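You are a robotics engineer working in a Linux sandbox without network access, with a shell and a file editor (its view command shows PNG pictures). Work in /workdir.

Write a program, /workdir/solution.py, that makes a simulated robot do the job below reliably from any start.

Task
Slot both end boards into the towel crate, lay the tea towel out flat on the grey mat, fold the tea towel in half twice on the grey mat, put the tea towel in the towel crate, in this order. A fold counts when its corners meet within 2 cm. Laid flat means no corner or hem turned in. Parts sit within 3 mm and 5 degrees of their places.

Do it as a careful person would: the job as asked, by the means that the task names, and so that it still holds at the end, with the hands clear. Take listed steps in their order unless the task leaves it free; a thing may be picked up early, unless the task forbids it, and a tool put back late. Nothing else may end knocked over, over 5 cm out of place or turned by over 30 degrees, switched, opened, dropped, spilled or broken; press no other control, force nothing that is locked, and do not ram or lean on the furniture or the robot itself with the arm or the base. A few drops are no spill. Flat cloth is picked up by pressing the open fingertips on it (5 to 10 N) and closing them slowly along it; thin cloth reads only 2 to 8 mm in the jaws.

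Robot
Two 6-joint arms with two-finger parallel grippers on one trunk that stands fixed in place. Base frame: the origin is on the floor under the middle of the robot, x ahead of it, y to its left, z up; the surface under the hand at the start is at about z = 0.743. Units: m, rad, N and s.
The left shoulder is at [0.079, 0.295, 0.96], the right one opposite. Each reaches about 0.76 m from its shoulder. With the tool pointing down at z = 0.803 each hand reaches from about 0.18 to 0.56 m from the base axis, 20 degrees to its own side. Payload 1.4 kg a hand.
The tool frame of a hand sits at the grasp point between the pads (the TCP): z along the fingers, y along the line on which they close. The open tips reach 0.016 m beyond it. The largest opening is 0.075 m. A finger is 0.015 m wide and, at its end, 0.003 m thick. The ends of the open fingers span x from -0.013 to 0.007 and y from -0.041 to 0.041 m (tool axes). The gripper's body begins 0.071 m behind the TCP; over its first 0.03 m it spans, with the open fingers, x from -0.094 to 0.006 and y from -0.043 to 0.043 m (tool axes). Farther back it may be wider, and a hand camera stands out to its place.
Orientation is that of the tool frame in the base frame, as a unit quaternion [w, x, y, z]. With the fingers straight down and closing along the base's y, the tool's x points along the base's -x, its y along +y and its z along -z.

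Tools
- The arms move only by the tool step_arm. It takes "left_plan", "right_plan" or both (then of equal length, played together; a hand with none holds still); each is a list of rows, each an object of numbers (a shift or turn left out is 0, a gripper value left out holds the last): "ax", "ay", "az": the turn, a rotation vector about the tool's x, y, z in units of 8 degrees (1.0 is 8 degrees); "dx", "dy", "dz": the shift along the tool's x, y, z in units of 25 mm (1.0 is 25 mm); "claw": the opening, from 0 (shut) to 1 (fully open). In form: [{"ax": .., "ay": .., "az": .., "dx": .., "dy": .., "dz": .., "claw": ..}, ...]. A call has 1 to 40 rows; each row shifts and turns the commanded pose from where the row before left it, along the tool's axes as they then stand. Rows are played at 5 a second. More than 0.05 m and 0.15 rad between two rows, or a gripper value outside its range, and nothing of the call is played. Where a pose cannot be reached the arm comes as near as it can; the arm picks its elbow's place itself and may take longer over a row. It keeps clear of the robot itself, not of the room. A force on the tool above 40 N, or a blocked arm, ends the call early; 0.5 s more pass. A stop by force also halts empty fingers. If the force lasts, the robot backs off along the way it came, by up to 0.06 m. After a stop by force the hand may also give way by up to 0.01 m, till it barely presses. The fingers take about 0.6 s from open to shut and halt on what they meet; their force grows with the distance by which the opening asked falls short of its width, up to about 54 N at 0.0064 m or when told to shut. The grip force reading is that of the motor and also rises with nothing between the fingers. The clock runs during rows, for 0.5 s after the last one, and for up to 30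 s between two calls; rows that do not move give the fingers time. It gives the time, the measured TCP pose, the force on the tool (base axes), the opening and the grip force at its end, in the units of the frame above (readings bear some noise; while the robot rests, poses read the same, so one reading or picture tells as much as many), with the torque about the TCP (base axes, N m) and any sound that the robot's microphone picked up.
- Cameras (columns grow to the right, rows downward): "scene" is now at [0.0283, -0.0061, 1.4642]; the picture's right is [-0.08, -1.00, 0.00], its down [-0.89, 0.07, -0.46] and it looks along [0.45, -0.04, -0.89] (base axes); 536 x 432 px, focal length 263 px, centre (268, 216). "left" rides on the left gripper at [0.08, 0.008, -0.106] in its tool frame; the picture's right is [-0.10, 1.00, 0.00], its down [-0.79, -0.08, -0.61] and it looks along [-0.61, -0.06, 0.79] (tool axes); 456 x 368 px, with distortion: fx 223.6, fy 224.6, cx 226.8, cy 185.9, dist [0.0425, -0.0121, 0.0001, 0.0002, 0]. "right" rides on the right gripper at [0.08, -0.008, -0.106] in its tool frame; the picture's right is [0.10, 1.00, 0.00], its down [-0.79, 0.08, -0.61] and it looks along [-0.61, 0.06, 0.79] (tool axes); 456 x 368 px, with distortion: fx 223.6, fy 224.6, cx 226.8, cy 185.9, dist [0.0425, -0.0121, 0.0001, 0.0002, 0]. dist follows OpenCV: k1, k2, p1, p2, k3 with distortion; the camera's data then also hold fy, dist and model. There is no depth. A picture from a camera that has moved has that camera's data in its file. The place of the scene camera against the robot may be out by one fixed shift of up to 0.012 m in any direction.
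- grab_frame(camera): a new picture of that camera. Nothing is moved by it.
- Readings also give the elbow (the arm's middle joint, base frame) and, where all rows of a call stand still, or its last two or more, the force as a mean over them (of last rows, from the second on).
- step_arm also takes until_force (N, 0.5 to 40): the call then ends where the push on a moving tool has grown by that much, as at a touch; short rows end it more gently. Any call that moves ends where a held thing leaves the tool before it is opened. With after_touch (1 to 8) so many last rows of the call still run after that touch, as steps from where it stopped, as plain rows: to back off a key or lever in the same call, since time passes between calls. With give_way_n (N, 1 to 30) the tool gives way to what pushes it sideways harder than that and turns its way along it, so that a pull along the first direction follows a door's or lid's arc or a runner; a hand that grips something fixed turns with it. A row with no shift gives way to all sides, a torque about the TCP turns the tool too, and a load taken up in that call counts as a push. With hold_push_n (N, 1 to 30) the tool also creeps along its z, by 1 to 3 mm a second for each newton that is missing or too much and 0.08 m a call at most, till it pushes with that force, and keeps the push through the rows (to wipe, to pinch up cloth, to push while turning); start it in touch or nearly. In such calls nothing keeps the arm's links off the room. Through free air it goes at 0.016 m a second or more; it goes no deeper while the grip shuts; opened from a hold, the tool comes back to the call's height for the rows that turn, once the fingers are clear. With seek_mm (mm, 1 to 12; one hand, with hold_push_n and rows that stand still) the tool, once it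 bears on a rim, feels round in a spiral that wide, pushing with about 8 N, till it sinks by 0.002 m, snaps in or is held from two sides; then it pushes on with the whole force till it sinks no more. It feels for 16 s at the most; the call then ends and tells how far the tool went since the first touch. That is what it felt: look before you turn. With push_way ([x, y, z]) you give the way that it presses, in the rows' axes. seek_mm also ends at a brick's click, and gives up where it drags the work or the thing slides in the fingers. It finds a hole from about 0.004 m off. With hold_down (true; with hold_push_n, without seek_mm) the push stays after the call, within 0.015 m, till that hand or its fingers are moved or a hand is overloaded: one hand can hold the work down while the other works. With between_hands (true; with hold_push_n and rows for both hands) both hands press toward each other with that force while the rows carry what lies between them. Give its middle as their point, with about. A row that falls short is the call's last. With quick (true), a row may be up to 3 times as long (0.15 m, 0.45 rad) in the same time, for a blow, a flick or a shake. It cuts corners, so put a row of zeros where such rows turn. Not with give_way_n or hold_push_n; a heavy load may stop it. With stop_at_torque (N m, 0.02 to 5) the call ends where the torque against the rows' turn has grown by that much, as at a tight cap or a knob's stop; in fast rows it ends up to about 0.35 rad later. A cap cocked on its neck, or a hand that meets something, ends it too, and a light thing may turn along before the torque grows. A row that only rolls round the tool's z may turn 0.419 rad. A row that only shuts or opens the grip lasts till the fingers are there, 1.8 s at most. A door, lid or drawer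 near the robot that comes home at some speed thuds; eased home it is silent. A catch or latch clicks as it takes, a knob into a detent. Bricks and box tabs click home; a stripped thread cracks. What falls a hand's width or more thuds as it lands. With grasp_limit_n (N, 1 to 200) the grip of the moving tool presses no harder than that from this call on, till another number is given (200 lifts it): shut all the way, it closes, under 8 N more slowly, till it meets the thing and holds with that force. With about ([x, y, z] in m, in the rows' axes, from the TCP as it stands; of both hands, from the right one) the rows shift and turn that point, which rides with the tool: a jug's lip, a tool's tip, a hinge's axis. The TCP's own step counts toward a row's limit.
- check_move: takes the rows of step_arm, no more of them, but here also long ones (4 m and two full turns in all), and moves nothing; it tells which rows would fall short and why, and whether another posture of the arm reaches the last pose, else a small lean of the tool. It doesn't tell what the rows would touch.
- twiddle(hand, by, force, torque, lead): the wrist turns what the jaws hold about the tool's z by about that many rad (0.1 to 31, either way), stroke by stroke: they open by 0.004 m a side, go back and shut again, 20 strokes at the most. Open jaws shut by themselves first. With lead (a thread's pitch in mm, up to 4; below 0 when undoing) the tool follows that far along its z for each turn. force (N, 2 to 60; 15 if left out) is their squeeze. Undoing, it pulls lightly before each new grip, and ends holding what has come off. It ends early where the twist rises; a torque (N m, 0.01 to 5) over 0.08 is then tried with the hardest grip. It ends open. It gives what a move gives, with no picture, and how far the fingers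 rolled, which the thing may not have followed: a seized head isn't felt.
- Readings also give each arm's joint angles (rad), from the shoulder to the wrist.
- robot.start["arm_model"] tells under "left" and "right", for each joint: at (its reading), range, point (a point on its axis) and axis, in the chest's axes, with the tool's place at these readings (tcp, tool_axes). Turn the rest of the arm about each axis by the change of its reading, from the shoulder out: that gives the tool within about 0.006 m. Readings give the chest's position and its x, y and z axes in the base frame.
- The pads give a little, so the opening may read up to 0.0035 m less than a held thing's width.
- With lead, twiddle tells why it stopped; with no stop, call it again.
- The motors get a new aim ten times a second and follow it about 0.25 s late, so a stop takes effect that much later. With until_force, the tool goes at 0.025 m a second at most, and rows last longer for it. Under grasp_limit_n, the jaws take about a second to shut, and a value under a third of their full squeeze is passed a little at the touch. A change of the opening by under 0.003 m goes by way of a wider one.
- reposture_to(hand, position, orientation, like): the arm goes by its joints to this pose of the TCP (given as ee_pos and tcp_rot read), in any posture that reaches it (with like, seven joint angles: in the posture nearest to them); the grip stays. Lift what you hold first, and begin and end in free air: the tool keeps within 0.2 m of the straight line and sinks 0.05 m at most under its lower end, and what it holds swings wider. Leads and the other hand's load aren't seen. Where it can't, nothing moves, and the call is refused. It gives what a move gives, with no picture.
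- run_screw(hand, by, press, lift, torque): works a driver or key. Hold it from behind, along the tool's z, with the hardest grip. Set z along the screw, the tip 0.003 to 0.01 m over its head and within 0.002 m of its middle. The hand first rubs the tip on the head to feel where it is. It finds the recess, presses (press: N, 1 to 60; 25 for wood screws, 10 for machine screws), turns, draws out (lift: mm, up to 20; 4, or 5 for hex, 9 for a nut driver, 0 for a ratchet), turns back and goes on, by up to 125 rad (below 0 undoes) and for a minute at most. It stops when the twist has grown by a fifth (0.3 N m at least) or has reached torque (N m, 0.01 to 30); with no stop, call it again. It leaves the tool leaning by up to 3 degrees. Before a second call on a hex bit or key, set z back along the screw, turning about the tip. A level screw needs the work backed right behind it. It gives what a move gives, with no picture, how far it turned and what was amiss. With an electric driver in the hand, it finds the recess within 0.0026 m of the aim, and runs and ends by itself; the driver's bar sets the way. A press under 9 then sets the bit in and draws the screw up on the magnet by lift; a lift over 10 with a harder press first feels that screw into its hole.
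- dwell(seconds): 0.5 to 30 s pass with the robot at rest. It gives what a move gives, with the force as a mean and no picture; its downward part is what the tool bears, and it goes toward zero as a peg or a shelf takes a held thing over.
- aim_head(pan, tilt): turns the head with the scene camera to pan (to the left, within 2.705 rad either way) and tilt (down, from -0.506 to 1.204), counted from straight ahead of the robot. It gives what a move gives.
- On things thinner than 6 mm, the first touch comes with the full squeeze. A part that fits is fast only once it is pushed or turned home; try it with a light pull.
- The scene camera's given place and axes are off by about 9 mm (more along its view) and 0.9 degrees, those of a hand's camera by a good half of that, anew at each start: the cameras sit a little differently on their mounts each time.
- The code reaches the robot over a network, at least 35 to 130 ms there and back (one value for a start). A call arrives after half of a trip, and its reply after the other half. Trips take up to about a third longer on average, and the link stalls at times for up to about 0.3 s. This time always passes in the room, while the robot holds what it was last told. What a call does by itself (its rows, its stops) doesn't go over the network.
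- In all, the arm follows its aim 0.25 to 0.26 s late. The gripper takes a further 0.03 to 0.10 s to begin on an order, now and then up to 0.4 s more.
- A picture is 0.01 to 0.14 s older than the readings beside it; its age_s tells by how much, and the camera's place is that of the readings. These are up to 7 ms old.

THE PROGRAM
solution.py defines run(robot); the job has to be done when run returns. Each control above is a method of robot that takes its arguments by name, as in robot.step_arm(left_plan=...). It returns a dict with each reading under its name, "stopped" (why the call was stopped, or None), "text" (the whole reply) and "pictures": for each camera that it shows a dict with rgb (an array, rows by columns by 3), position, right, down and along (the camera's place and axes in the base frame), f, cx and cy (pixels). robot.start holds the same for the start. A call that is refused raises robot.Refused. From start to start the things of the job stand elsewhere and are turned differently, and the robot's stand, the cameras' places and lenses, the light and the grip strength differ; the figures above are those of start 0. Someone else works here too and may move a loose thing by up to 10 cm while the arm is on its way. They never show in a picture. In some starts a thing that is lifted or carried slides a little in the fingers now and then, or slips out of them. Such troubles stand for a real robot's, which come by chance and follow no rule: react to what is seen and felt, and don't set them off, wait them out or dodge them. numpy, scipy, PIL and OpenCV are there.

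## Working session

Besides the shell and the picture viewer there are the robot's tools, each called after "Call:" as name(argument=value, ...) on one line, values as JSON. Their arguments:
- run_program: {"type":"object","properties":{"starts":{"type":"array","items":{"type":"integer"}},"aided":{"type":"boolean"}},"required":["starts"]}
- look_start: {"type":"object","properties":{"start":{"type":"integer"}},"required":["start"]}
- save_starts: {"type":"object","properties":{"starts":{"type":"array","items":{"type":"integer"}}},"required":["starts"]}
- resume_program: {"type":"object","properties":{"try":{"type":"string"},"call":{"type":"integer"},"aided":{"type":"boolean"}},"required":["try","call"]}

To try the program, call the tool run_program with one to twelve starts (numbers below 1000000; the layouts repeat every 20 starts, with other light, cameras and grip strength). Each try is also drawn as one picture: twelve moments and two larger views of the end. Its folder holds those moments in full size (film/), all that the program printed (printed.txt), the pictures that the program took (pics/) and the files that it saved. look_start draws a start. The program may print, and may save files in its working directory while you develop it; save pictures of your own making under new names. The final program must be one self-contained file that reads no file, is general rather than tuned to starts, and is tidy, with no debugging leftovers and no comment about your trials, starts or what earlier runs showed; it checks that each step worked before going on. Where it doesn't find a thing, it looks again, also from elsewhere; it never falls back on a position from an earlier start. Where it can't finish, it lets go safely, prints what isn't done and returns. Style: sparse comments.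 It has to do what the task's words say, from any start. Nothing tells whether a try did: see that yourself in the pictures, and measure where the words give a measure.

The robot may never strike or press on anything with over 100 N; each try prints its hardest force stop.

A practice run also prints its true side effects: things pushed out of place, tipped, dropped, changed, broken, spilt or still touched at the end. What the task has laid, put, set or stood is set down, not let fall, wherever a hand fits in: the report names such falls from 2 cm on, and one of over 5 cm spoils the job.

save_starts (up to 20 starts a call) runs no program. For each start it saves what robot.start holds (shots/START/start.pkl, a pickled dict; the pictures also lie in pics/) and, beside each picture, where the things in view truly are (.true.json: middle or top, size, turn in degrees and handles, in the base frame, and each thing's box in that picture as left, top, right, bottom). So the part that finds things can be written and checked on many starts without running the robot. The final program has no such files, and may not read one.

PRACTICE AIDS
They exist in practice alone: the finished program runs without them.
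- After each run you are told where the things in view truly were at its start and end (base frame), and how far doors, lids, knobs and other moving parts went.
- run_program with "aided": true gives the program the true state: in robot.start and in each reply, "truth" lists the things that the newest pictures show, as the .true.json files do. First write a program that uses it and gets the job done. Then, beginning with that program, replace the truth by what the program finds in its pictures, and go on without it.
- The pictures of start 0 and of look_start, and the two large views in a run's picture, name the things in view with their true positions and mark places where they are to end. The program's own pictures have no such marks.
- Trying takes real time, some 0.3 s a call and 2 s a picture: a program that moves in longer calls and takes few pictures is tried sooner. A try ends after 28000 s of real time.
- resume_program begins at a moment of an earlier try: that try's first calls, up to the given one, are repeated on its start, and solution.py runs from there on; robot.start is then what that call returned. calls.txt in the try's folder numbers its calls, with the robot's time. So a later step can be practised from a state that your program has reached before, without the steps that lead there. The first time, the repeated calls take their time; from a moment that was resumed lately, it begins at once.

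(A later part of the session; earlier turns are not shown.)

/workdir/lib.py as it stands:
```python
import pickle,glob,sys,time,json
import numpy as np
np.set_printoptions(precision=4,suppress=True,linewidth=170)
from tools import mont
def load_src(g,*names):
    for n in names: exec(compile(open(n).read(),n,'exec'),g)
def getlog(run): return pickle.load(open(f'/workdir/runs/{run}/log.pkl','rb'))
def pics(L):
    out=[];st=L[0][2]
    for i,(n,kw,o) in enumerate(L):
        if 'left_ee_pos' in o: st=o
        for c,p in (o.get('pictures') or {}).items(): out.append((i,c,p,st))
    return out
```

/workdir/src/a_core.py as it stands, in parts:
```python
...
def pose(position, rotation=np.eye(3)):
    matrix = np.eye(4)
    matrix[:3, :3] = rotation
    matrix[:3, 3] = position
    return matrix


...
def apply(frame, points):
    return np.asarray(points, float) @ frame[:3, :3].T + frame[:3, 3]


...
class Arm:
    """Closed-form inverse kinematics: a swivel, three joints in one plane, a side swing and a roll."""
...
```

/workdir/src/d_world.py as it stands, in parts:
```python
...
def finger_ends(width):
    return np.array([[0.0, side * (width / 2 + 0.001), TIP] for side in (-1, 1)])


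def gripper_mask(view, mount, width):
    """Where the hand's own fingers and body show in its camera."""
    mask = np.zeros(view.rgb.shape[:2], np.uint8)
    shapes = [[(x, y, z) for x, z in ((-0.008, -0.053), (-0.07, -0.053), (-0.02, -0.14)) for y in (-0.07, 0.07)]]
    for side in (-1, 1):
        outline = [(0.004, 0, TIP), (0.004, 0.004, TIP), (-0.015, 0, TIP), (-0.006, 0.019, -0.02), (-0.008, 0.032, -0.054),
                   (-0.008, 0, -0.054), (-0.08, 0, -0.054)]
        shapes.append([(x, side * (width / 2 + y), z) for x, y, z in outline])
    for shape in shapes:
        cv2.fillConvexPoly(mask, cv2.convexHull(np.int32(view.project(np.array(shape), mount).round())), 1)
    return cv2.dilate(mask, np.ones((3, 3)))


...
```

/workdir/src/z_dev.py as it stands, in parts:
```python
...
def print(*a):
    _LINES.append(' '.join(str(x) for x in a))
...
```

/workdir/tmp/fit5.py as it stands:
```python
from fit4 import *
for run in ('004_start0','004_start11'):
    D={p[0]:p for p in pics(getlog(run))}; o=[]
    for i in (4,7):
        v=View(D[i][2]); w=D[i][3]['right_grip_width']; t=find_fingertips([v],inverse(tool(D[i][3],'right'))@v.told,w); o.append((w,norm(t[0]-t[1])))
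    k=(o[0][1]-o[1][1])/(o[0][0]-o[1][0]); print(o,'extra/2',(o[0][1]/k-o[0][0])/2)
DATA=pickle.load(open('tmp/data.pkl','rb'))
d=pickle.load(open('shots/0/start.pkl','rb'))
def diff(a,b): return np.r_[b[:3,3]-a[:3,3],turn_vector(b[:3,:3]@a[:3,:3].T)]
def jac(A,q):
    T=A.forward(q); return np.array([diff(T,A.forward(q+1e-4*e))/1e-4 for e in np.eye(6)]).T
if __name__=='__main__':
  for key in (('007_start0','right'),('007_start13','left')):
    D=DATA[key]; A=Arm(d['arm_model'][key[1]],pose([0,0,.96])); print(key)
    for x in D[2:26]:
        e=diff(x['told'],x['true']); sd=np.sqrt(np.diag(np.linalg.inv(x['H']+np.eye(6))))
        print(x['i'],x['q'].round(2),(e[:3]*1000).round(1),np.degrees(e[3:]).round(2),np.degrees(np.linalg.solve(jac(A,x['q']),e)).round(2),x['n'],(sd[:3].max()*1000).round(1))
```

```bash
cd /workdir; sed -i 's/return np.array(\[\[0.0, side \* (width \/ 2 + 0.001), TIP\]/return np.array([[0.005, side * (width \/ 2 + 0.0015), TIP]/; s/outline = \[(0.004, 0, TIP), (0.004, 0.004, TIP), (-0.015, 0, TIP), (-0.006, 0.019, -0.02), (-0.008, 0.032, -0.054),/outline = [(0.006, 0, TIP), (0.006, 0.004, TIP), (-0.013, 0, TIP), (-0.001, 0.019, -0.02), (-0.004, 0.032, -0.056),/; s/(-0.008, 0, -0.054), (-0.08, 0, -0.054)\]/(-0.004, 0, -0.056), (-0.08, 0, -0.056)]/; s/((-0.008, -0.053), (-0.07, -0.053), (-0.02, -0.14))/((-0.004, -0.055), (-0.07, -0.055), (-0.02, -0.14))/' src/d_world.py; ./py tmp/fit4.py | cut -c1-18,95-; cat > tmp/fit6.py <<'EOF'
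from fit5 import *
def feats(A,x,kind):
    q=x['q']; J=jac(A,q); T=x['told']; R=T[:3,:3]
    Z=np.zeros((3,3)); cols=[np.block([[R,Z],[Z,R]])]; sd=[.005]*3+[.01]*3
    Jv=J.copy(); Jv[3:]=0; Jw=J.copy(); Jw[:3]=0
    w=apply(T,[-.044,0,-.1])
    # gravity lever per joint
    tau=J[2]+np.cross(J[3:].T,w-T[:3,3])[:,2]
    if 'j' in kind: cols.append(J); sd+=[.03]*6
    if 'v' in kind: cols.append(Jv); sd+=[.015]*6
    if 'w' in kind: cols.append(Jw); sd+=[.03]*6
    if 's' in kind: cols.append((J*tau)[:,1:5]); sd+=[.03]*4
    if 'S' in kind: cols+= [(Jv*tau)[:,1:5],(Jw*tau)[:,1:5]]; sd+=[.03]*8
    if 'g' in kind: cols.append(J*(q-[.4,.5,1.4,1,1.57,0])); sd+=[.01]*6
    if 'b' in kind:
        p=T[:3,3]-A.base; cols.append(np.block([[np.eye(3),np.cross(np.eye(3),p).T],[Z,np.eye(3)]])); sd+=[.004]*3+[.01]*3
    return np.hstack(cols),np.array(sd)
for kind in ('j','js','w','wv','wvs','wvS','wvsb','wvsg','wvSgb'):
    tot=[];PS=[]
    for key,D in DATA.items():
        A=Arm(d['arm_model'][key[1]],pose([0,0,.96])); D=[x for x in (D[:3]+D[14:] if len(D)>20 else D) if x['n']>120 and x['sh']>.6]
        X=[feats(A,x,kind) for x in D]; sd=X[0][1]; X=[a for a,_ in X]; Y=[diff(x['told'],x['true']) for x in D]
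        W=[np.linalg.inv(np.linalg.inv(x['H']+np.eye(6))*.5+np.diag([.0005]*3+[.001]*3)**2) for x in D]
        H=np.diag(sd**-2)+sum(a.T@w@a for a,w in zip(X,W)); p=np.linalg.solve(H,sum(a.T@w@y for a,w,y in zip(X,W,Y)))
        tot.append(np.mean([(y-a@p)@w@(y-a@p) for a,w,y in zip(X,W,Y)])/6); PS.append(p)
    print(kind,np.round(tot,1))
    if kind=='wvs':
        PS=np.array(PS); print(np.c_[PS[:,:3]*1000,np.degrees(PS[:,3:])].round(1))
EOF
./py tmp/fit6.py
```

```text
007_start0 left [ .8 -3.2  4.9] [ 0.01 -0.05  0.1 ]
007_start0 right [2.3  0.7  8.9] [ 0.26  0.05 -0.41]
007_start6 left [   2.4 2.4] [ 0.1   0.04 -0.26]
007_start6 right [9.2 -2.9  7. ] [ 0.16 -0.09 -0.08]
007_start13 left [4.3  0.6  8.5] [-0.08  0.01  0.06]
007_start13 right -2.5 -0.6 -2.7] [ 0.09 -0.07 -0.14]
007_start16 left [1.2  7.  -4.4] [ 0.08 -0.07 -0.44]
007_start16 right -10.4   3.   10.8] [-0.18 -0.07  0.24]
007_start19 left [3.7  0.2 -1.2] [ 0.07  0.05 -0.1 ]
007_start19 right -4.4  3.2  7.3] [-0.14  0.    0.12]
007_start9 left [ 1.3   2.8  10.3] [-0.09 -0.09 -0.04]
007_start9 right [3.6  2.9  0.7] [-0.28 -0.06  0.37]
003_start11 left [6.2 -0.4 -7. ] [-0.22  0.04  0.4 ]
003_start11 right -5.4 -6.1  3.1] [ 0.19 -0.06 -0.02]
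[(0.0748, 128.45793099214438), (0.041, 72.626844137555)] extra/2 0.0014840546740813865
[(0.075, 125.7021153872529), (0.0411, 71.10557447244241)] extra/2 0.001525381830297455
j [ 6.7 18.8  6.5 31.1 12.1  8.2  5.8  5.  18.7 19.3  6.1  5.7 13.1  9.1]
js [ 6.  17.1  5.5 28.7 11.3  8.   5.1  4.8 16.9 17.5  5.8  5.5  9.5  8.3]
w [ 8.9 20.7  5.9 36.2 18.   9.6  7.3  8.  40.3 18.5  6.7 10.2 25.4 12.6]
wv [ 6.5 15.4  5.5 29.8 11.8  8.   5.4  5.  17.4 15.2  5.3  5.4 12.9  8.8]
wvs [ 5.7 14.9  4.5 28.  11.1  7.8  4.9  4.7 15.4 15.1  5.2  5.1  9.1  8.2]
[[ 1.7 -1.8 -3.1 -0.4 -0.5 -0.3 -0.6 -0.8  0.6 -0.6 -0.9  0.  -0.8 -0.2 -0.2 -0.2 -0.5  2.4 -0.9 -1.8 -1.5  4.7]
 [ 2.1  0.4 -9.1  0.1 -0.9  0.3  1.1 -0.5  2.2 -1.9  2.  -0.   0.7 -0.8 -0.8 -0.8  2.3 -0.7 -1.1  3.8 -2.4 -1.7]
 [ 1.   1.3 -1.4 -0.2  0.4  0.2 -0.1 -0.4 -0.3 -0.3 -0.3 -0.  -0.5 -0.3 -0.3 -0.3  0.4 -1.7 -0.5 -2.5 -3.2  2.2]
 [-0.1 -2.4  0.2  0.4 -0.4  0.3  1.1  0.3 -1.6  0.7  2.  -0.1  1.1  0.2  0.2  0.2  2.3 -2.6  1.2 -7.2  2.1  6.9]
 [-0.4  2.7  1.2  0.2  0.2  0.1 -0.5  1.6 -2.7  2.7 -0.3 -0.1 -0.5  0.7  0.7  0.7  0.6 -2.2  1.  -3.7 -1.9  1.1]
 [ 1.5  0.2 -2.4  0.5 -0.7  0.1 -0.4 -0.4 -0.4 -0.1 -0.7  0.  -0.2 -0.1 -0.1 -0.1 -0.4  0.3 -0.5 -3.3  0.7 -1.4]
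 [ 1.4 -1.8 -2.2 -0.1 -0.2 -0.5 -0.1 -0.2 -0.1  0.2  0.4  0.1 -0.4 -0.1 -0.1 -0.1  0.6  2.5 -0.4 -1.6 -2.5  1.6]
 [ 0.9  0.4 -1.9  0.3 -0.2 -0.1  0.8  0.1 -0.7  0.5  2.1  0.   0.8  0.1  0.1  0.1  2.3  0.4 -0.3 -1.9 -1.1 -2.7]
 [ 1.1  0.9  3.9 -0.1  0.3  0.3 -1.3 -0.1 -2.2  2.5  0.  -0.1 -0.4  0.8  0.8  0.8  0.5  0.3 -0.9 -4.9 -2.9  5.7]
 [ 1.9  0.4 -9.1  0.4 -0.3 -0.  -0.8 -0.1  1.3 -1.5 -2.2  0.  -1.1 -0.9 -0.9 -0.9 -2.9 -0.6  0.   1.3 -1.1 -2.3]
 [ 1.6  0.5 -3.8  0.1 -0.3 -0.  -0.   0.5 -0.3  0.3 -0.5 -0.  -0.7 -0.1 -0.1 -0.1 -0.8 -0.7  0.  -0.4 -2.3 -1.4]
 [ 1.1  0.3 -4.8 -0.3 -0.4  0.   1.3  0.2  0.8 -0.5  3.   0.   1.  -0.  -0.  -0.   3.  -0.7  0.3  1.3 -4.2 -2.1]
 [-0.2 -5.  -4.1 -0.6 -0.3  0.2 -1.6 -1.   1.1  0.8 -1.3  0.1 -1.3  0.3  0.3  0.3 -2.9 -0.2 -3.6  3.1 -4.  -0. ]
 [ 2.7 -3.3 -3.4  0.3 -0.7 -0.3  0.1 -0.6  1.1 -0.4 -0.9 -0.1  0.1  0.1  0.1  0.1 -0.6 -2.8 -1.5  2.6 -2.7 -1. ]]
wvS [ 5.7 14.7  4.5 28.  11.   7.8  4.9  4.7 15.2 14.7  5.   5.1  6.9  8.2]
wvsb [1.5 1.3 1.7 2.1 2.6 1.8 1.6 2.3 2.5 2.6 2.6 1.5 3.2 2. ]
wvsg [ 5.6 12.2  4.  22.6  7.7  6.7  4.3  4.1 11.3 11.8  4.9  4.9  8.4  7.6]
wvSgb [1.3 1.2 1.4 2.  2.1 1.7 1.2 2.3 2.  2.3 2.2 1.3 2.2 1.7]
```

```bash
cd /workdir; sed -i 's/\[\[0.005, side \* (width \/ 2 + 0.0015), TIP\]/[[0.007, side * (width \/ 2 + 0.0015), 0.0135]/' src/d_world.py; ./py tmp/fit4.py >/dev/null; sed -i "s/^for kind in .*/for kind in ('jb','jsb','jsbg'):/; s/kind=='wvs'/kind=='jsb'/; s/PS=np.array(PS); print(.*/PS=np.array(PS); PS=np.c_[PS[:,:3]*1000,np.degrees(PS[:,3:16]),PS[:,16:19]*1000,np.degrees(PS[:,19:])]; print(PS.round(1)); print(PS.mean(0).round(1)); print(PS.std(0).round(1))/" tmp/fit6.py; ./py tmp/fit6.py | tail -n +3
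```

```text
jb [2.1 2.4 2.8 3.3 3.3 2.7 2.6 2.9 3.7 3.  3.3 2.1 4.2 2.9]
jsb [1.5 1.5 1.8 2.2 2.7 1.8 1.8 2.4 2.5 2.4 2.7 1.5 3.8 2. ]
[[ -0.4   0.2  -0.9  -0.4  -0.5  -0.3  -0.3  -0.2   0.8   0.   -1.1   3.   -1.3  -0.1  -1.1  -6.2   3.    1.6  -2.8   0.1  -1.2   0. ]
 [ -0.2   0.1  -2.4   0.   -0.8  -0.    0.6   0.1   0.2  -2.9   2.1  -0.3  -1.3  -0.1  -2.5  -6.  -10.7   2.5  -1.7  -0.2  -1.    0. ]
 [ -1.    0.3  -0.2  -0.2   0.4   0.2  -0.2  -0.7   0.7  -0.2  -0.1  -1.3  -1.5  -0.6  -2.6  -5.8   1.7  -2.9  -2.6   0.2  -0.9   0. ]
 [ -1.   -0.9  -2.7   0.2  -0.2  -0.3   1.    0.3   0.4   1.8   2.1  -2.   -0.9  -2.   -2.9  -6.1  11.1   0.9  -6.7  -0.1  -1.6   0.1]
 [ -1.    1.    0.2   0.3   0.2   0.2  -0.1   0.4  -0.1   2.2   0.2  -1.6  -0.4  -1.7  -1.8  -5.6   9.   -3.2  -1.1   0.2  -0.8   0. ]
 [ -0.6   0.1  -1.8   0.4  -0.6   0.1  -0.2  -0.1   0.6   0.4  -0.6   0.3  -1.2  -0.3  -2.4  -6.5   4.3  -0.9  -2.4  -0.1  -0.8  -0. ]
 [ -0.4   0.5  -0.8  -0.1  -0.1  -0.4  -0.   -0.4   0.6   0.1   0.1   3.   -1.2  -1.2  -0.7  -6.6   3.3  -0.3  -2.8   0.1  -1.    0. ]
 [ -0.8   0.   -2.    0.2  -0.1   0.1   0.6  -0.3  -0.1   1.    2.2   0.2  -1.1  -0.3  -1.8  -5.2   3.6   1.6  -4.1  -0.   -0.3   0.1]
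 [ -0.9   0.2  -1.8  -0.1   0.3  -0.   -0.2  -1.2   1.4   3.9  -0.    0.2  -2.4   0.7  -2.8  -4.4  19.4  -2.2  -6.9   0.   -0.9   0.1]
 [ -0.5  -0.5  -1.8   0.2  -0.2  -0.1  -0.9   0.3   0.1  -3.4  -3.   -0.4  -0.9  -1.5  -0.7  -6.  -12.1  -0.8   0.6  -0.2  -1.   -0.1]
 [ -0.6   0.9  -0.3   0.1  -0.2  -0.   -0.2  -0.   -0.4   0.1  -1.2  -0.2  -0.9  -0.9  -1.5  -5.4  -1.4   0.4  -3.    0.3  -0.7   0.1]
 [ -0.7   0.   -2.5  -0.4  -0.3  -0.1   0.7  -0.4   0.4  -0.5   3.1  -0.8  -0.9  -0.5  -2.4  -5.    0.1   4.8  -3.8   0.2  -0.5   0.1]
 [ -1.4   0.3  -6.2   0.3   0.1   0.1  -1.    0.3   1.1   0.3  -2.8   0.   -1.2   0.6  -1.5   0.    3.7   0.4  -3.2   0.4  -1.1   0.1]
 [  0.2  -0.9  -2.    0.2  -0.7  -0.3  -0.    0.2   0.3  -0.3  -0.5  -3.   -1.5  -0.6  -1.9  -0.6   1.5   1.8  -1.2  -0.   -0.9   0. ]]
[-0.7  0.1 -1.8  0.1 -0.2 -0.1 -0.  -0.1  0.4  0.2  0.  -0.2 -1.2 -0.6 -1.9 -5.   2.6  0.2 -3.   0.1 -0.9  0. ]
[0.4 0.5 1.5 0.2 0.4 0.2 0.6 0.5 0.5 1.8 1.8 1.6 0.4 0.8 0.7 2.  7.6 2.1 2.  0.2 0.3 0. ]
jsbg [1.3 1.3 1.4 2.2 2.1 1.7 1.3 2.3 2.  2.2 2.3 1.4 3.5 1.7]
```

```bash
cd /workdir && ls -la . src tmp runs | head -120 && cat py build.py lib.py tools.py sh.py
```

```text
.:
total 68
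drwxr-xr-x  8 agent agent  4096 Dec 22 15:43 .
drwxr-xr-x 22 root  root   4096 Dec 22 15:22 ..
-rw-r--r--  1 agent agent   271 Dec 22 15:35 build.py
-rw-r--r--  1 agent agent   499 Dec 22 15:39 lib.py
drwxr-xr-x  2 agent agent  4096 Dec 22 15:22 pics
-rwxr-xr-x  1 agent agent   105 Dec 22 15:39 py
drwxr-xr-x 18 agent agent  4096 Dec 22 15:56 runs
-rw-r--r--  1 agent agent   360 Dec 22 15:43 sh.py
drwxr-xr-x 22 agent agent  4096 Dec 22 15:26 shots
-rw-r--r--  1 agent agent 15399 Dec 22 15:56 solution.py
drwxr-xr-x  2 agent agent  4096 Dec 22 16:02 src
drwxr-xr-x  3 agent agent  4096 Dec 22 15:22 start0
drwxr-xr-x  2 agent agent  4096 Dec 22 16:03 tmp
-rw-r--r--  1 agent agent   890 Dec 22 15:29 tools.py

runs:
total 72
drwxr-xr-x 18 agent agent 4096 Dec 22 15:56 .
drwxr-xr-x  8 agent agent 4096 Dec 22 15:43 ..
drwxr-xr-x  4 agent agent 4096 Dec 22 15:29 002_start0
drwxr-xr-x  4 agent agent 4096 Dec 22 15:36 003_start0
drwxr-xr-x  4 agent agent 4096 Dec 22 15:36 003_start11
drwxr-xr-x  4 agent agent 4096 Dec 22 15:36 003_start6
drwxr-xr-x  4 agent agent 4096 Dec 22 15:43 004_start0
drwxr-xr-x  4 agent agent 4096 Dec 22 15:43 004_start11
drwxr-xr-x  4 agent agent 4096 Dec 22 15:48 005_start11
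drwxr-xr-x  4 agent agent 4096 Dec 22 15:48 005_start4
drwxr-xr-x  4 agent agent 4096 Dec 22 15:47 005_start7
drwxr-xr-x  4 agent agent 4096 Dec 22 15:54 006_start4
drwxr-xr-x  4 agent agent 4096 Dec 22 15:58 007_start0
drwxr-xr-x  4 agent agent 4096 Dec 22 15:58 007_start13
drwxr-xr-x  4 agent agent 4096 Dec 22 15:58 007_start16
drwxr-xr-x  4 agent agent 4096 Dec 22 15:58 007_start19
drwxr-xr-x  4 agent agent 4096 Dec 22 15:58 007_start6
drwxr-xr-x  4 agent agent 4096 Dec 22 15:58 007_start9

src:
total 36
drwxr-xr-x 2 agent agent 4096 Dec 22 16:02 .
drwxr-xr-x 8 agent agent 4096 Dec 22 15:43 ..
-rw-r--r-- 1 agent agent 7082 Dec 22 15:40 a_core.py
-rw-r--r-- 1 agent agent 2596 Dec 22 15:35 b_motion.py
-rw-r--r-- 1 agent agent 7704 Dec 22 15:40 c_edges.py
-rw-r--r-- 1 agent agent 2791 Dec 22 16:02 d_world.py
-rw-r--r-- 1 agent agent 1405 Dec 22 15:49 z_dev.py

tmp:
total 5948
drwxr-xr-x 2 agent agent    4096 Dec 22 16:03 .
drwxr-xr-x 8 agent agent    4096 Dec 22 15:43 ..
-rw-r--r-- 1 agent agent     813 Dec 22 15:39 col.py
-rw-r--r-- 1 agent agent  371011 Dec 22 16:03 data.pkl
-rw-r--r-- 1 agent agent    1145 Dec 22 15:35 e1.py
-rw-r--r-- 1 agent agent    2448 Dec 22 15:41 e2.py
-rw-r--r-- 1 agent agent    2371 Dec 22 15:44 e3.py
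-rw-r--r-- 1 agent agent    1234 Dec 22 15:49 e4.py
-rw-r--r-- 1 agent agent     994 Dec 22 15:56 e5.py
-rw-r--r-- 1 agent agent    1794 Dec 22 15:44 e_common.py
-rw-r--r-- 1 agent agent    1738 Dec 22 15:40 fit1.py
-rw-r--r-- 1 agent agent    1943 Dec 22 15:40 fit2.py
-rw-r--r-- 1 agent agent    2029 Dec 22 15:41 fit3.py
-rw-r--r-- 1 agent agent    2156 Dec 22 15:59 fit4.py
-rw-r--r-- 1 agent agent    1088 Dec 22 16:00 fit5.py
-rw-r--r-- 1 agent agent    1734 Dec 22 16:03 fit6.py
-rw-r--r-- 1 agent agent 2839828 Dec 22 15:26 m0.png
-rw-r--r-- 1 agent agent 2804364 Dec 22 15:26 m1.png
-rw-r--r-- 1 agent agent     934 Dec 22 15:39 ov.py
-rw-r--r-- 1 agent agent     640 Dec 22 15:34 reach.py
#!/bin/bash
cd /workdir; rm -f tmp/v.png; PYTHONPATH=$PYTHONPATH:/workdir:/workdir/tmp exec python3 "$@"
import sys,pickle
parts=sys.argv[1:]
s=''.join(open(p).read() for p in parts)
if any('z_dev' in p for p in parts):
    s+='\n_ARM_MODEL='+repr(pickle.load(open('shots/0/start.pkl','rb'))['arm_model'])+'\n'
open('solution.py','w').write(s)
compile(s,'solution.py','exec')
import pickle,glob,sys,time,json
import numpy as np
np.set_printoptions(precision=4,suppress=True,linewidth=170)
from tools import mont
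def load_src(g,*names):
    for n in names: exec(compile(open(n).read(),n,'exec'),g)
def getlog(run): return pickle.load(open(f'/workdir/runs/{run}/log.pkl','rb'))
def pics(L):
    out=[];st=L[0][2]
    for i,(n,kw,o) in enumerate(L):
        if 'left_ee_pos' in o: st=o
        for c,p in (o.get('pictures') or {}).items(): out.append((i,c,p,st))
    return out
import numpy as np, cv2, sys
def mont(ims, out, cols=2, scale=1.0, labels=None):
    ims=[cv2.imread(i) if isinstance(i,str) else (i[...,::-1] if i.ndim==3 else cv2.cvtColor(i.astype(np.uint8),cv2.COLOR_GRAY2BGR)) for i in ims]
    ims=[cv2.resize(np.ascontiguousarray(i),None,fx=scale,fy=scale,interpolation=cv2.INTER_CUBIC if scale>1 else cv2.INTER_AREA) for i in ims]
    h=max(i.shape[0] for i in ims); w=max(i.shape[1] for i in ims)
    rows=(len(ims)+cols-1)//cols
    W=np.zeros((rows*h,cols*w,3),np.uint8)
    for k,i in enumerate(ims):
        W[(k//cols)*h:(k//cols)*h+i.shape[0],(k%cols)*w:(k%cols)*w+i.shape[1]]=i
        if labels: cv2.putText(W,str(labels[k]),((k%cols)*w+4,(k//cols)*h+14),0,0.5,(0,255,255),1)
    cv2.imwrite(out,W)
if __name__=='__main__':
    mont(sys.argv[3:],'tmp/v.png',int(sys.argv[1]),float(sys.argv[2]),[a.split('/')[-1][:-4] for a in sys.argv[3:]])
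# usage: sh.py run cols scale idx...   (log indices; no idx lists them)
from lib import *
L=getlog(sys.argv[1]); P=pics(L)
if len(sys.argv)<5: print([(p[0],p[1][0]) for p in P]); sys.exit()
D={p[0]:p for p in P}; I=[int(a) for a in sys.argv[4:]]
mont([D[i][2]['rgb'] for i in I],'tmp/v.png',int(sys.argv[2]),float(sys.argv[3]),[f'{i}{D[i][1][0]}' for i in I])
```

```bash
cd /workdir && cat src/a_core.py src/b_motion.py
```

```text
"""Slots two end boards into a crate, then spreads, folds and stows a tea towel."""
import cv2
import numpy as np
from scipy import ndimage, optimize
from scipy.spatial.transform import Rotation

HANDS = ("left", "right")
SIDE = {"left": 1.0, "right": -1.0}
OTHER = {"left": "right", "right": "left"}
UP = np.array([0.0, 0.0, 1.0])
TIP = 0.016


class Failed(Exception):
    """A step could not be done."""


# ---------------------------------------------------------------- geometry

def unit(v):
    v = np.asarray(v, float)
    return v / max(np.linalg.norm(v), 1e-12)


def norm(v):
    return float(np.linalg.norm(v))


def turn(vector):
    return cv2.Rodrigues(np.asarray(vector, float))[0]


def turn_vector(matrix):
    return Rotation.from_matrix(matrix).as_rotvec()


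def wrap(angle, period=2 * np.pi):
    return (angle + period / 2) % period - period / 2


def heading(v):
    return float(np.arctan2(v[1], v[0]))


def level(angle):
    return np.array([np.cos(angle), np.sin(angle), 0.0])


def at(xy, z):
    return np.array([xy[0], xy[1], z], float)


def pose(position, rotation=np.eye(3)):
    matrix = np.eye(4)
    matrix[:3, :3] = rotation
    matrix[:3, 3] = position
    return matrix


def inverse(frame):
    return pose(-frame[:3, :3].T @ frame[:3, 3], frame[:3, :3].T)


def apply(frame, points):
    return np.asarray(points, float) @ frame[:3, :3].T + frame[:3, 3]


def shifted(frame, by):
    return pose(frame[:3, 3] + by, frame[:3, :3])


def blend(a, b, share):
    spin = turn_vector(a[:3, :3].T @ b[:3, :3])
    return pose(a[:3, 3] + share * (b[:3, 3] - a[:3, 3]), a[:3, :3] @ turn(share * spin))


def gap(a, b):
    return norm(a[:3, 3] - b[:3, 3]), norm(turn_vector(a[:3, :3].T @ b[:3, :3]))


def downward(yaw=0.0, lean=0.0, toward=None):
    """Fingers down, the camera looking along yaw; the tips then swing by lean toward a heading."""
    swing = np.cross(level(yaw if toward is None else toward), UP)
    return turn(lean * swing) @ turn(yaw * UP) @ np.diag([-1.0, 1.0, -1.0])


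# ---------------------------------------------------------------- kinematics

class Arm:
    """Closed-form inverse kinematics: a swivel, three joints in one plane, a side swing and a roll."""

    def __init__(self, model, chest):
        self.used = [i for i, axis in enumerate(model["axis"]) if norm(axis) > 0.5]
        self.rest = np.array(model["at"])[self.used]
        self.range = np.array(model["range"])[self.used]
        self.points = points = apply(chest, np.array(model["point"])[self.used])
        self.axes = axes = np.array([chest[:3, :3] @ unit(model["axis"][i]) for i in self.used])
        self.tool = chest @ pose(model["tcp"], Rotation.from_matrix(np.array(model["tool_axes"]).T).as_matrix())
        self.base = points[0]
        wrist = points[5] + axes[5] * ((points[4] - points[5]) @ axes[5])
        self.wrist = apply(inverse(self.tool), wrist)
        out = level(heading(wrist - self.base))
        self.shoulder = np.array([(points[1] - self.base) @ out, points[1, 2]])
        self.links = [norm(points[2] - points[1]), norm(points[3] - points[2]), norm(wrist - points[3])]
        across = np.cross(UP, out)
        swing = unit(np.cross(wrist - points[3], across))
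        self.signs = np.sign([axes[0] @ UP, *(axes[1:4] @ across), axes[4] @ swing, axes[5] @ self.tool[:3, 2]])
        self.zero = self.rest - self.signs * self.angles(self.tool)

    def angles(self, tool):
        wrist = apply(tool, self.wrist)
        swivel = heading(wrist - self.base)
        out = level(swivel)
        across = np.array([-out[1], out[0], 0.0])
        pointing = tool[:3, 2]
        pitch = np.arctan2(pointing @ out, pointing[2])
        reach = np.array([(wrist - self.base) @ out, wrist[2]]) - self.shoulder
        reach -= self.links[2] * np.array([np.sin(pitch), np.cos(pitch)])
        upper, fore = self.links[:2]
        cosine = (reach @ reach - upper ** 2 - fore ** 2) / (2 * upper * fore)
        if abs(cosine) > 0.985:
            return None
        elbow = np.arccos(cosine)
        lift = np.arctan2(*reach) - np.arctan2(fore * np.sin(elbow), upper + fore * cosine)
        swing = UP * np.sin(pitch) - out * np.cos(pitch)
        roll = np.arctan2(tool[:3, 1] @ swing, -tool[:3, 0] @ swing)
        return np.array([swivel, lift, elbow, pitch - lift - elbow, np.arcsin(np.clip(pointing @ across, -1, 1)), roll])

    def joints(self, tool):
        angles = self.angles(tool)
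        if angles is None:
            return None
        middle = self.range.mean(1)
        return middle + wrap(self.zero + self.signs * angles - middle)

    def room(self, tool):
        """How far (rad) a pose stays from the ends of the joints; below zero it is out of reach."""
        joints = self.joints(tool)
        if joints is None:
            return -1.0
        return float(min((joints - self.range[:, 0]).min(), (self.range[:, 1] - joints).min()))

    def forward(self, joints):
        frame = np.eye(4)
        for point, axis, angle in zip(self.points, self.axes, joints - self.rest):
            spin = turn(axis * angle)
            frame = frame @ pose(point - spin @ point, spin)
        return frame @ self.tool

    def bearing(self, point):
        return heading(np.asarray(point)[:2] - self.base[:2])


# ---------------------------------------------------------------- pictures

class View:
    """A picture, freed of lens distortion, with the pose of its camera."""

    def __init__(self, picture):
        self.lens = np.array([[picture["f"], 0, picture["cx"] - 0.5],
                              [0, picture.get("fy", picture["f"]), picture["cy"] - 0.5], [0, 0, 1.0]])
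        self.rgb = np.ascontiguousarray(picture["rgb"], np.uint8)
        if picture.get("dist") is not None:
            size = self.rgb.shape[1::-1]
            maps = cv2.initUndistortRectifyMap(self.lens, np.array(picture["dist"], float), None, self.lens, size, cv2.CV_32FC1)
            self.rgb = cv2.remap(self.rgb, *maps, cv2.INTER_CUBIC, borderMode=cv2.BORDER_REPLICATE)
        axes = np.array([picture["right"], picture["down"], picture["along"]]).T
        self.told = pose(picture["position"], Rotation.from_matrix(axes).as_matrix())
        self.pose = self.told
        self.smooth = cv2.GaussianBlur(self.rgb.astype(np.float32), (0, 0), 0.7)
        self.hidden = np.zeros(self.rgb.shape[:2], np.uint8)

    def project(self, points, camera=None):
        local = apply(inverse(self.pose if camera is None else camera), points)
        return (local / np.maximum(local[..., 2:], 1e-3)) @ self.lens[:2].T

    def rays(self, pixels, camera=None):
        pixels = np.asarray(pixels, float)
        local = np.concatenate([pixels, np.ones_like(pixels[..., :1])], -1) @ np.linalg.inv(self.lens).T
        return local @ (self.pose if camera is None else camera)[:3, :3].T

    def on_level(self, pixels, z, camera=None):
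        origin = (self.pose if camera is None else camera)[:3, 3]
        rays = self.rays(pixels, camera)
        return origin + rays * (z - origin[2]) / np.minimum(rays[..., 2:], -1e-3)


# ---------------------------------------------------------------- motion

class Body:
    """The robot, moved through poses given in the base frame."""

    def __init__(self, robot):
        self.robot = robot
        self.state = robot.start
        chest = pose(self.state["chest position"], np.array(self.state["chest axes"]).T)
        self.arms = {hand: Arm(robot.start["arm_model"][hand], chest) for hand in HANDS}
        self.claw = {hand: self.width(hand) / OPENING for hand in HANDS}

    def tool(self, hand):
        w, x, y, z = self.state[hand + "_tcp_rot"]
        return pose(self.state[hand + "_ee_pos"], Rotation.from_quat([x, y, z, w]).as_matrix())

    def width(self, hand):
        return self.state[hand + "_grip_width"]

    def play(self, rows, **options):
        for first in range(0, len(next(iter(rows.values()))), 40):
            plans = {hand + "_plan": plan[first:first + 40] for hand, plan in rows.items()}
            self.state = self.robot.step_arm(**plans, **options)
            if self.state["stopped"]:
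                break
        return self.state["stopped"]

    def follow(self, paths, speed=0.2, spin=0.7, claw=None, **options):
        """Leads the hands together through their lists of poses; returns why they were stopped, if so."""
        paths = {hand: [self.tool(hand), *path] for hand, path in paths.items()}
        rows = {hand: [] for hand in paths}
        for leg in range(1, max(map(len, paths.values()))):
            ends = {hand: (path[min(leg - 1, len(path) - 1)], path[min(leg, len(path) - 1)]) for hand, path in paths.items()}
            seconds = max(max(np.divide(gap(a, b), (speed, spin))) for a, b in ends.values())
            count = max(1, int(np.ceil(5 * seconds - 1e-6)))
            for hand, (a, b) in ends.items():
                frames = [blend(a, b, k / count) for k in range(count + 1)]
                rows[hand] += [row_between(p, q) for p, q in zip(frames, frames[1:])]
        if claw is not None:
            for hand in rows:
                rows[hand][0]["claw"] = self.claw[hand] = float(claw)
        return self.play(rows, **options)

    def move(self, hand, *path, **options):
        return self.follow({hand: path}, **options)

    def look(self, camera):
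        return View(self.robot.grab_frame(camera=camera)["pictures"][camera])


def row_between(a, b):
    step = inverse(a) @ b
    values = np.r_[step[:3, 3] / 0.025, turn_vector(step[:3, :3]) / np.radians(8)]
    return {key: round(float(value), 5) for key, value in zip(("dx", "dy", "dz", "ax", "ay", "az"), values)}

OPENING = 0.075
```

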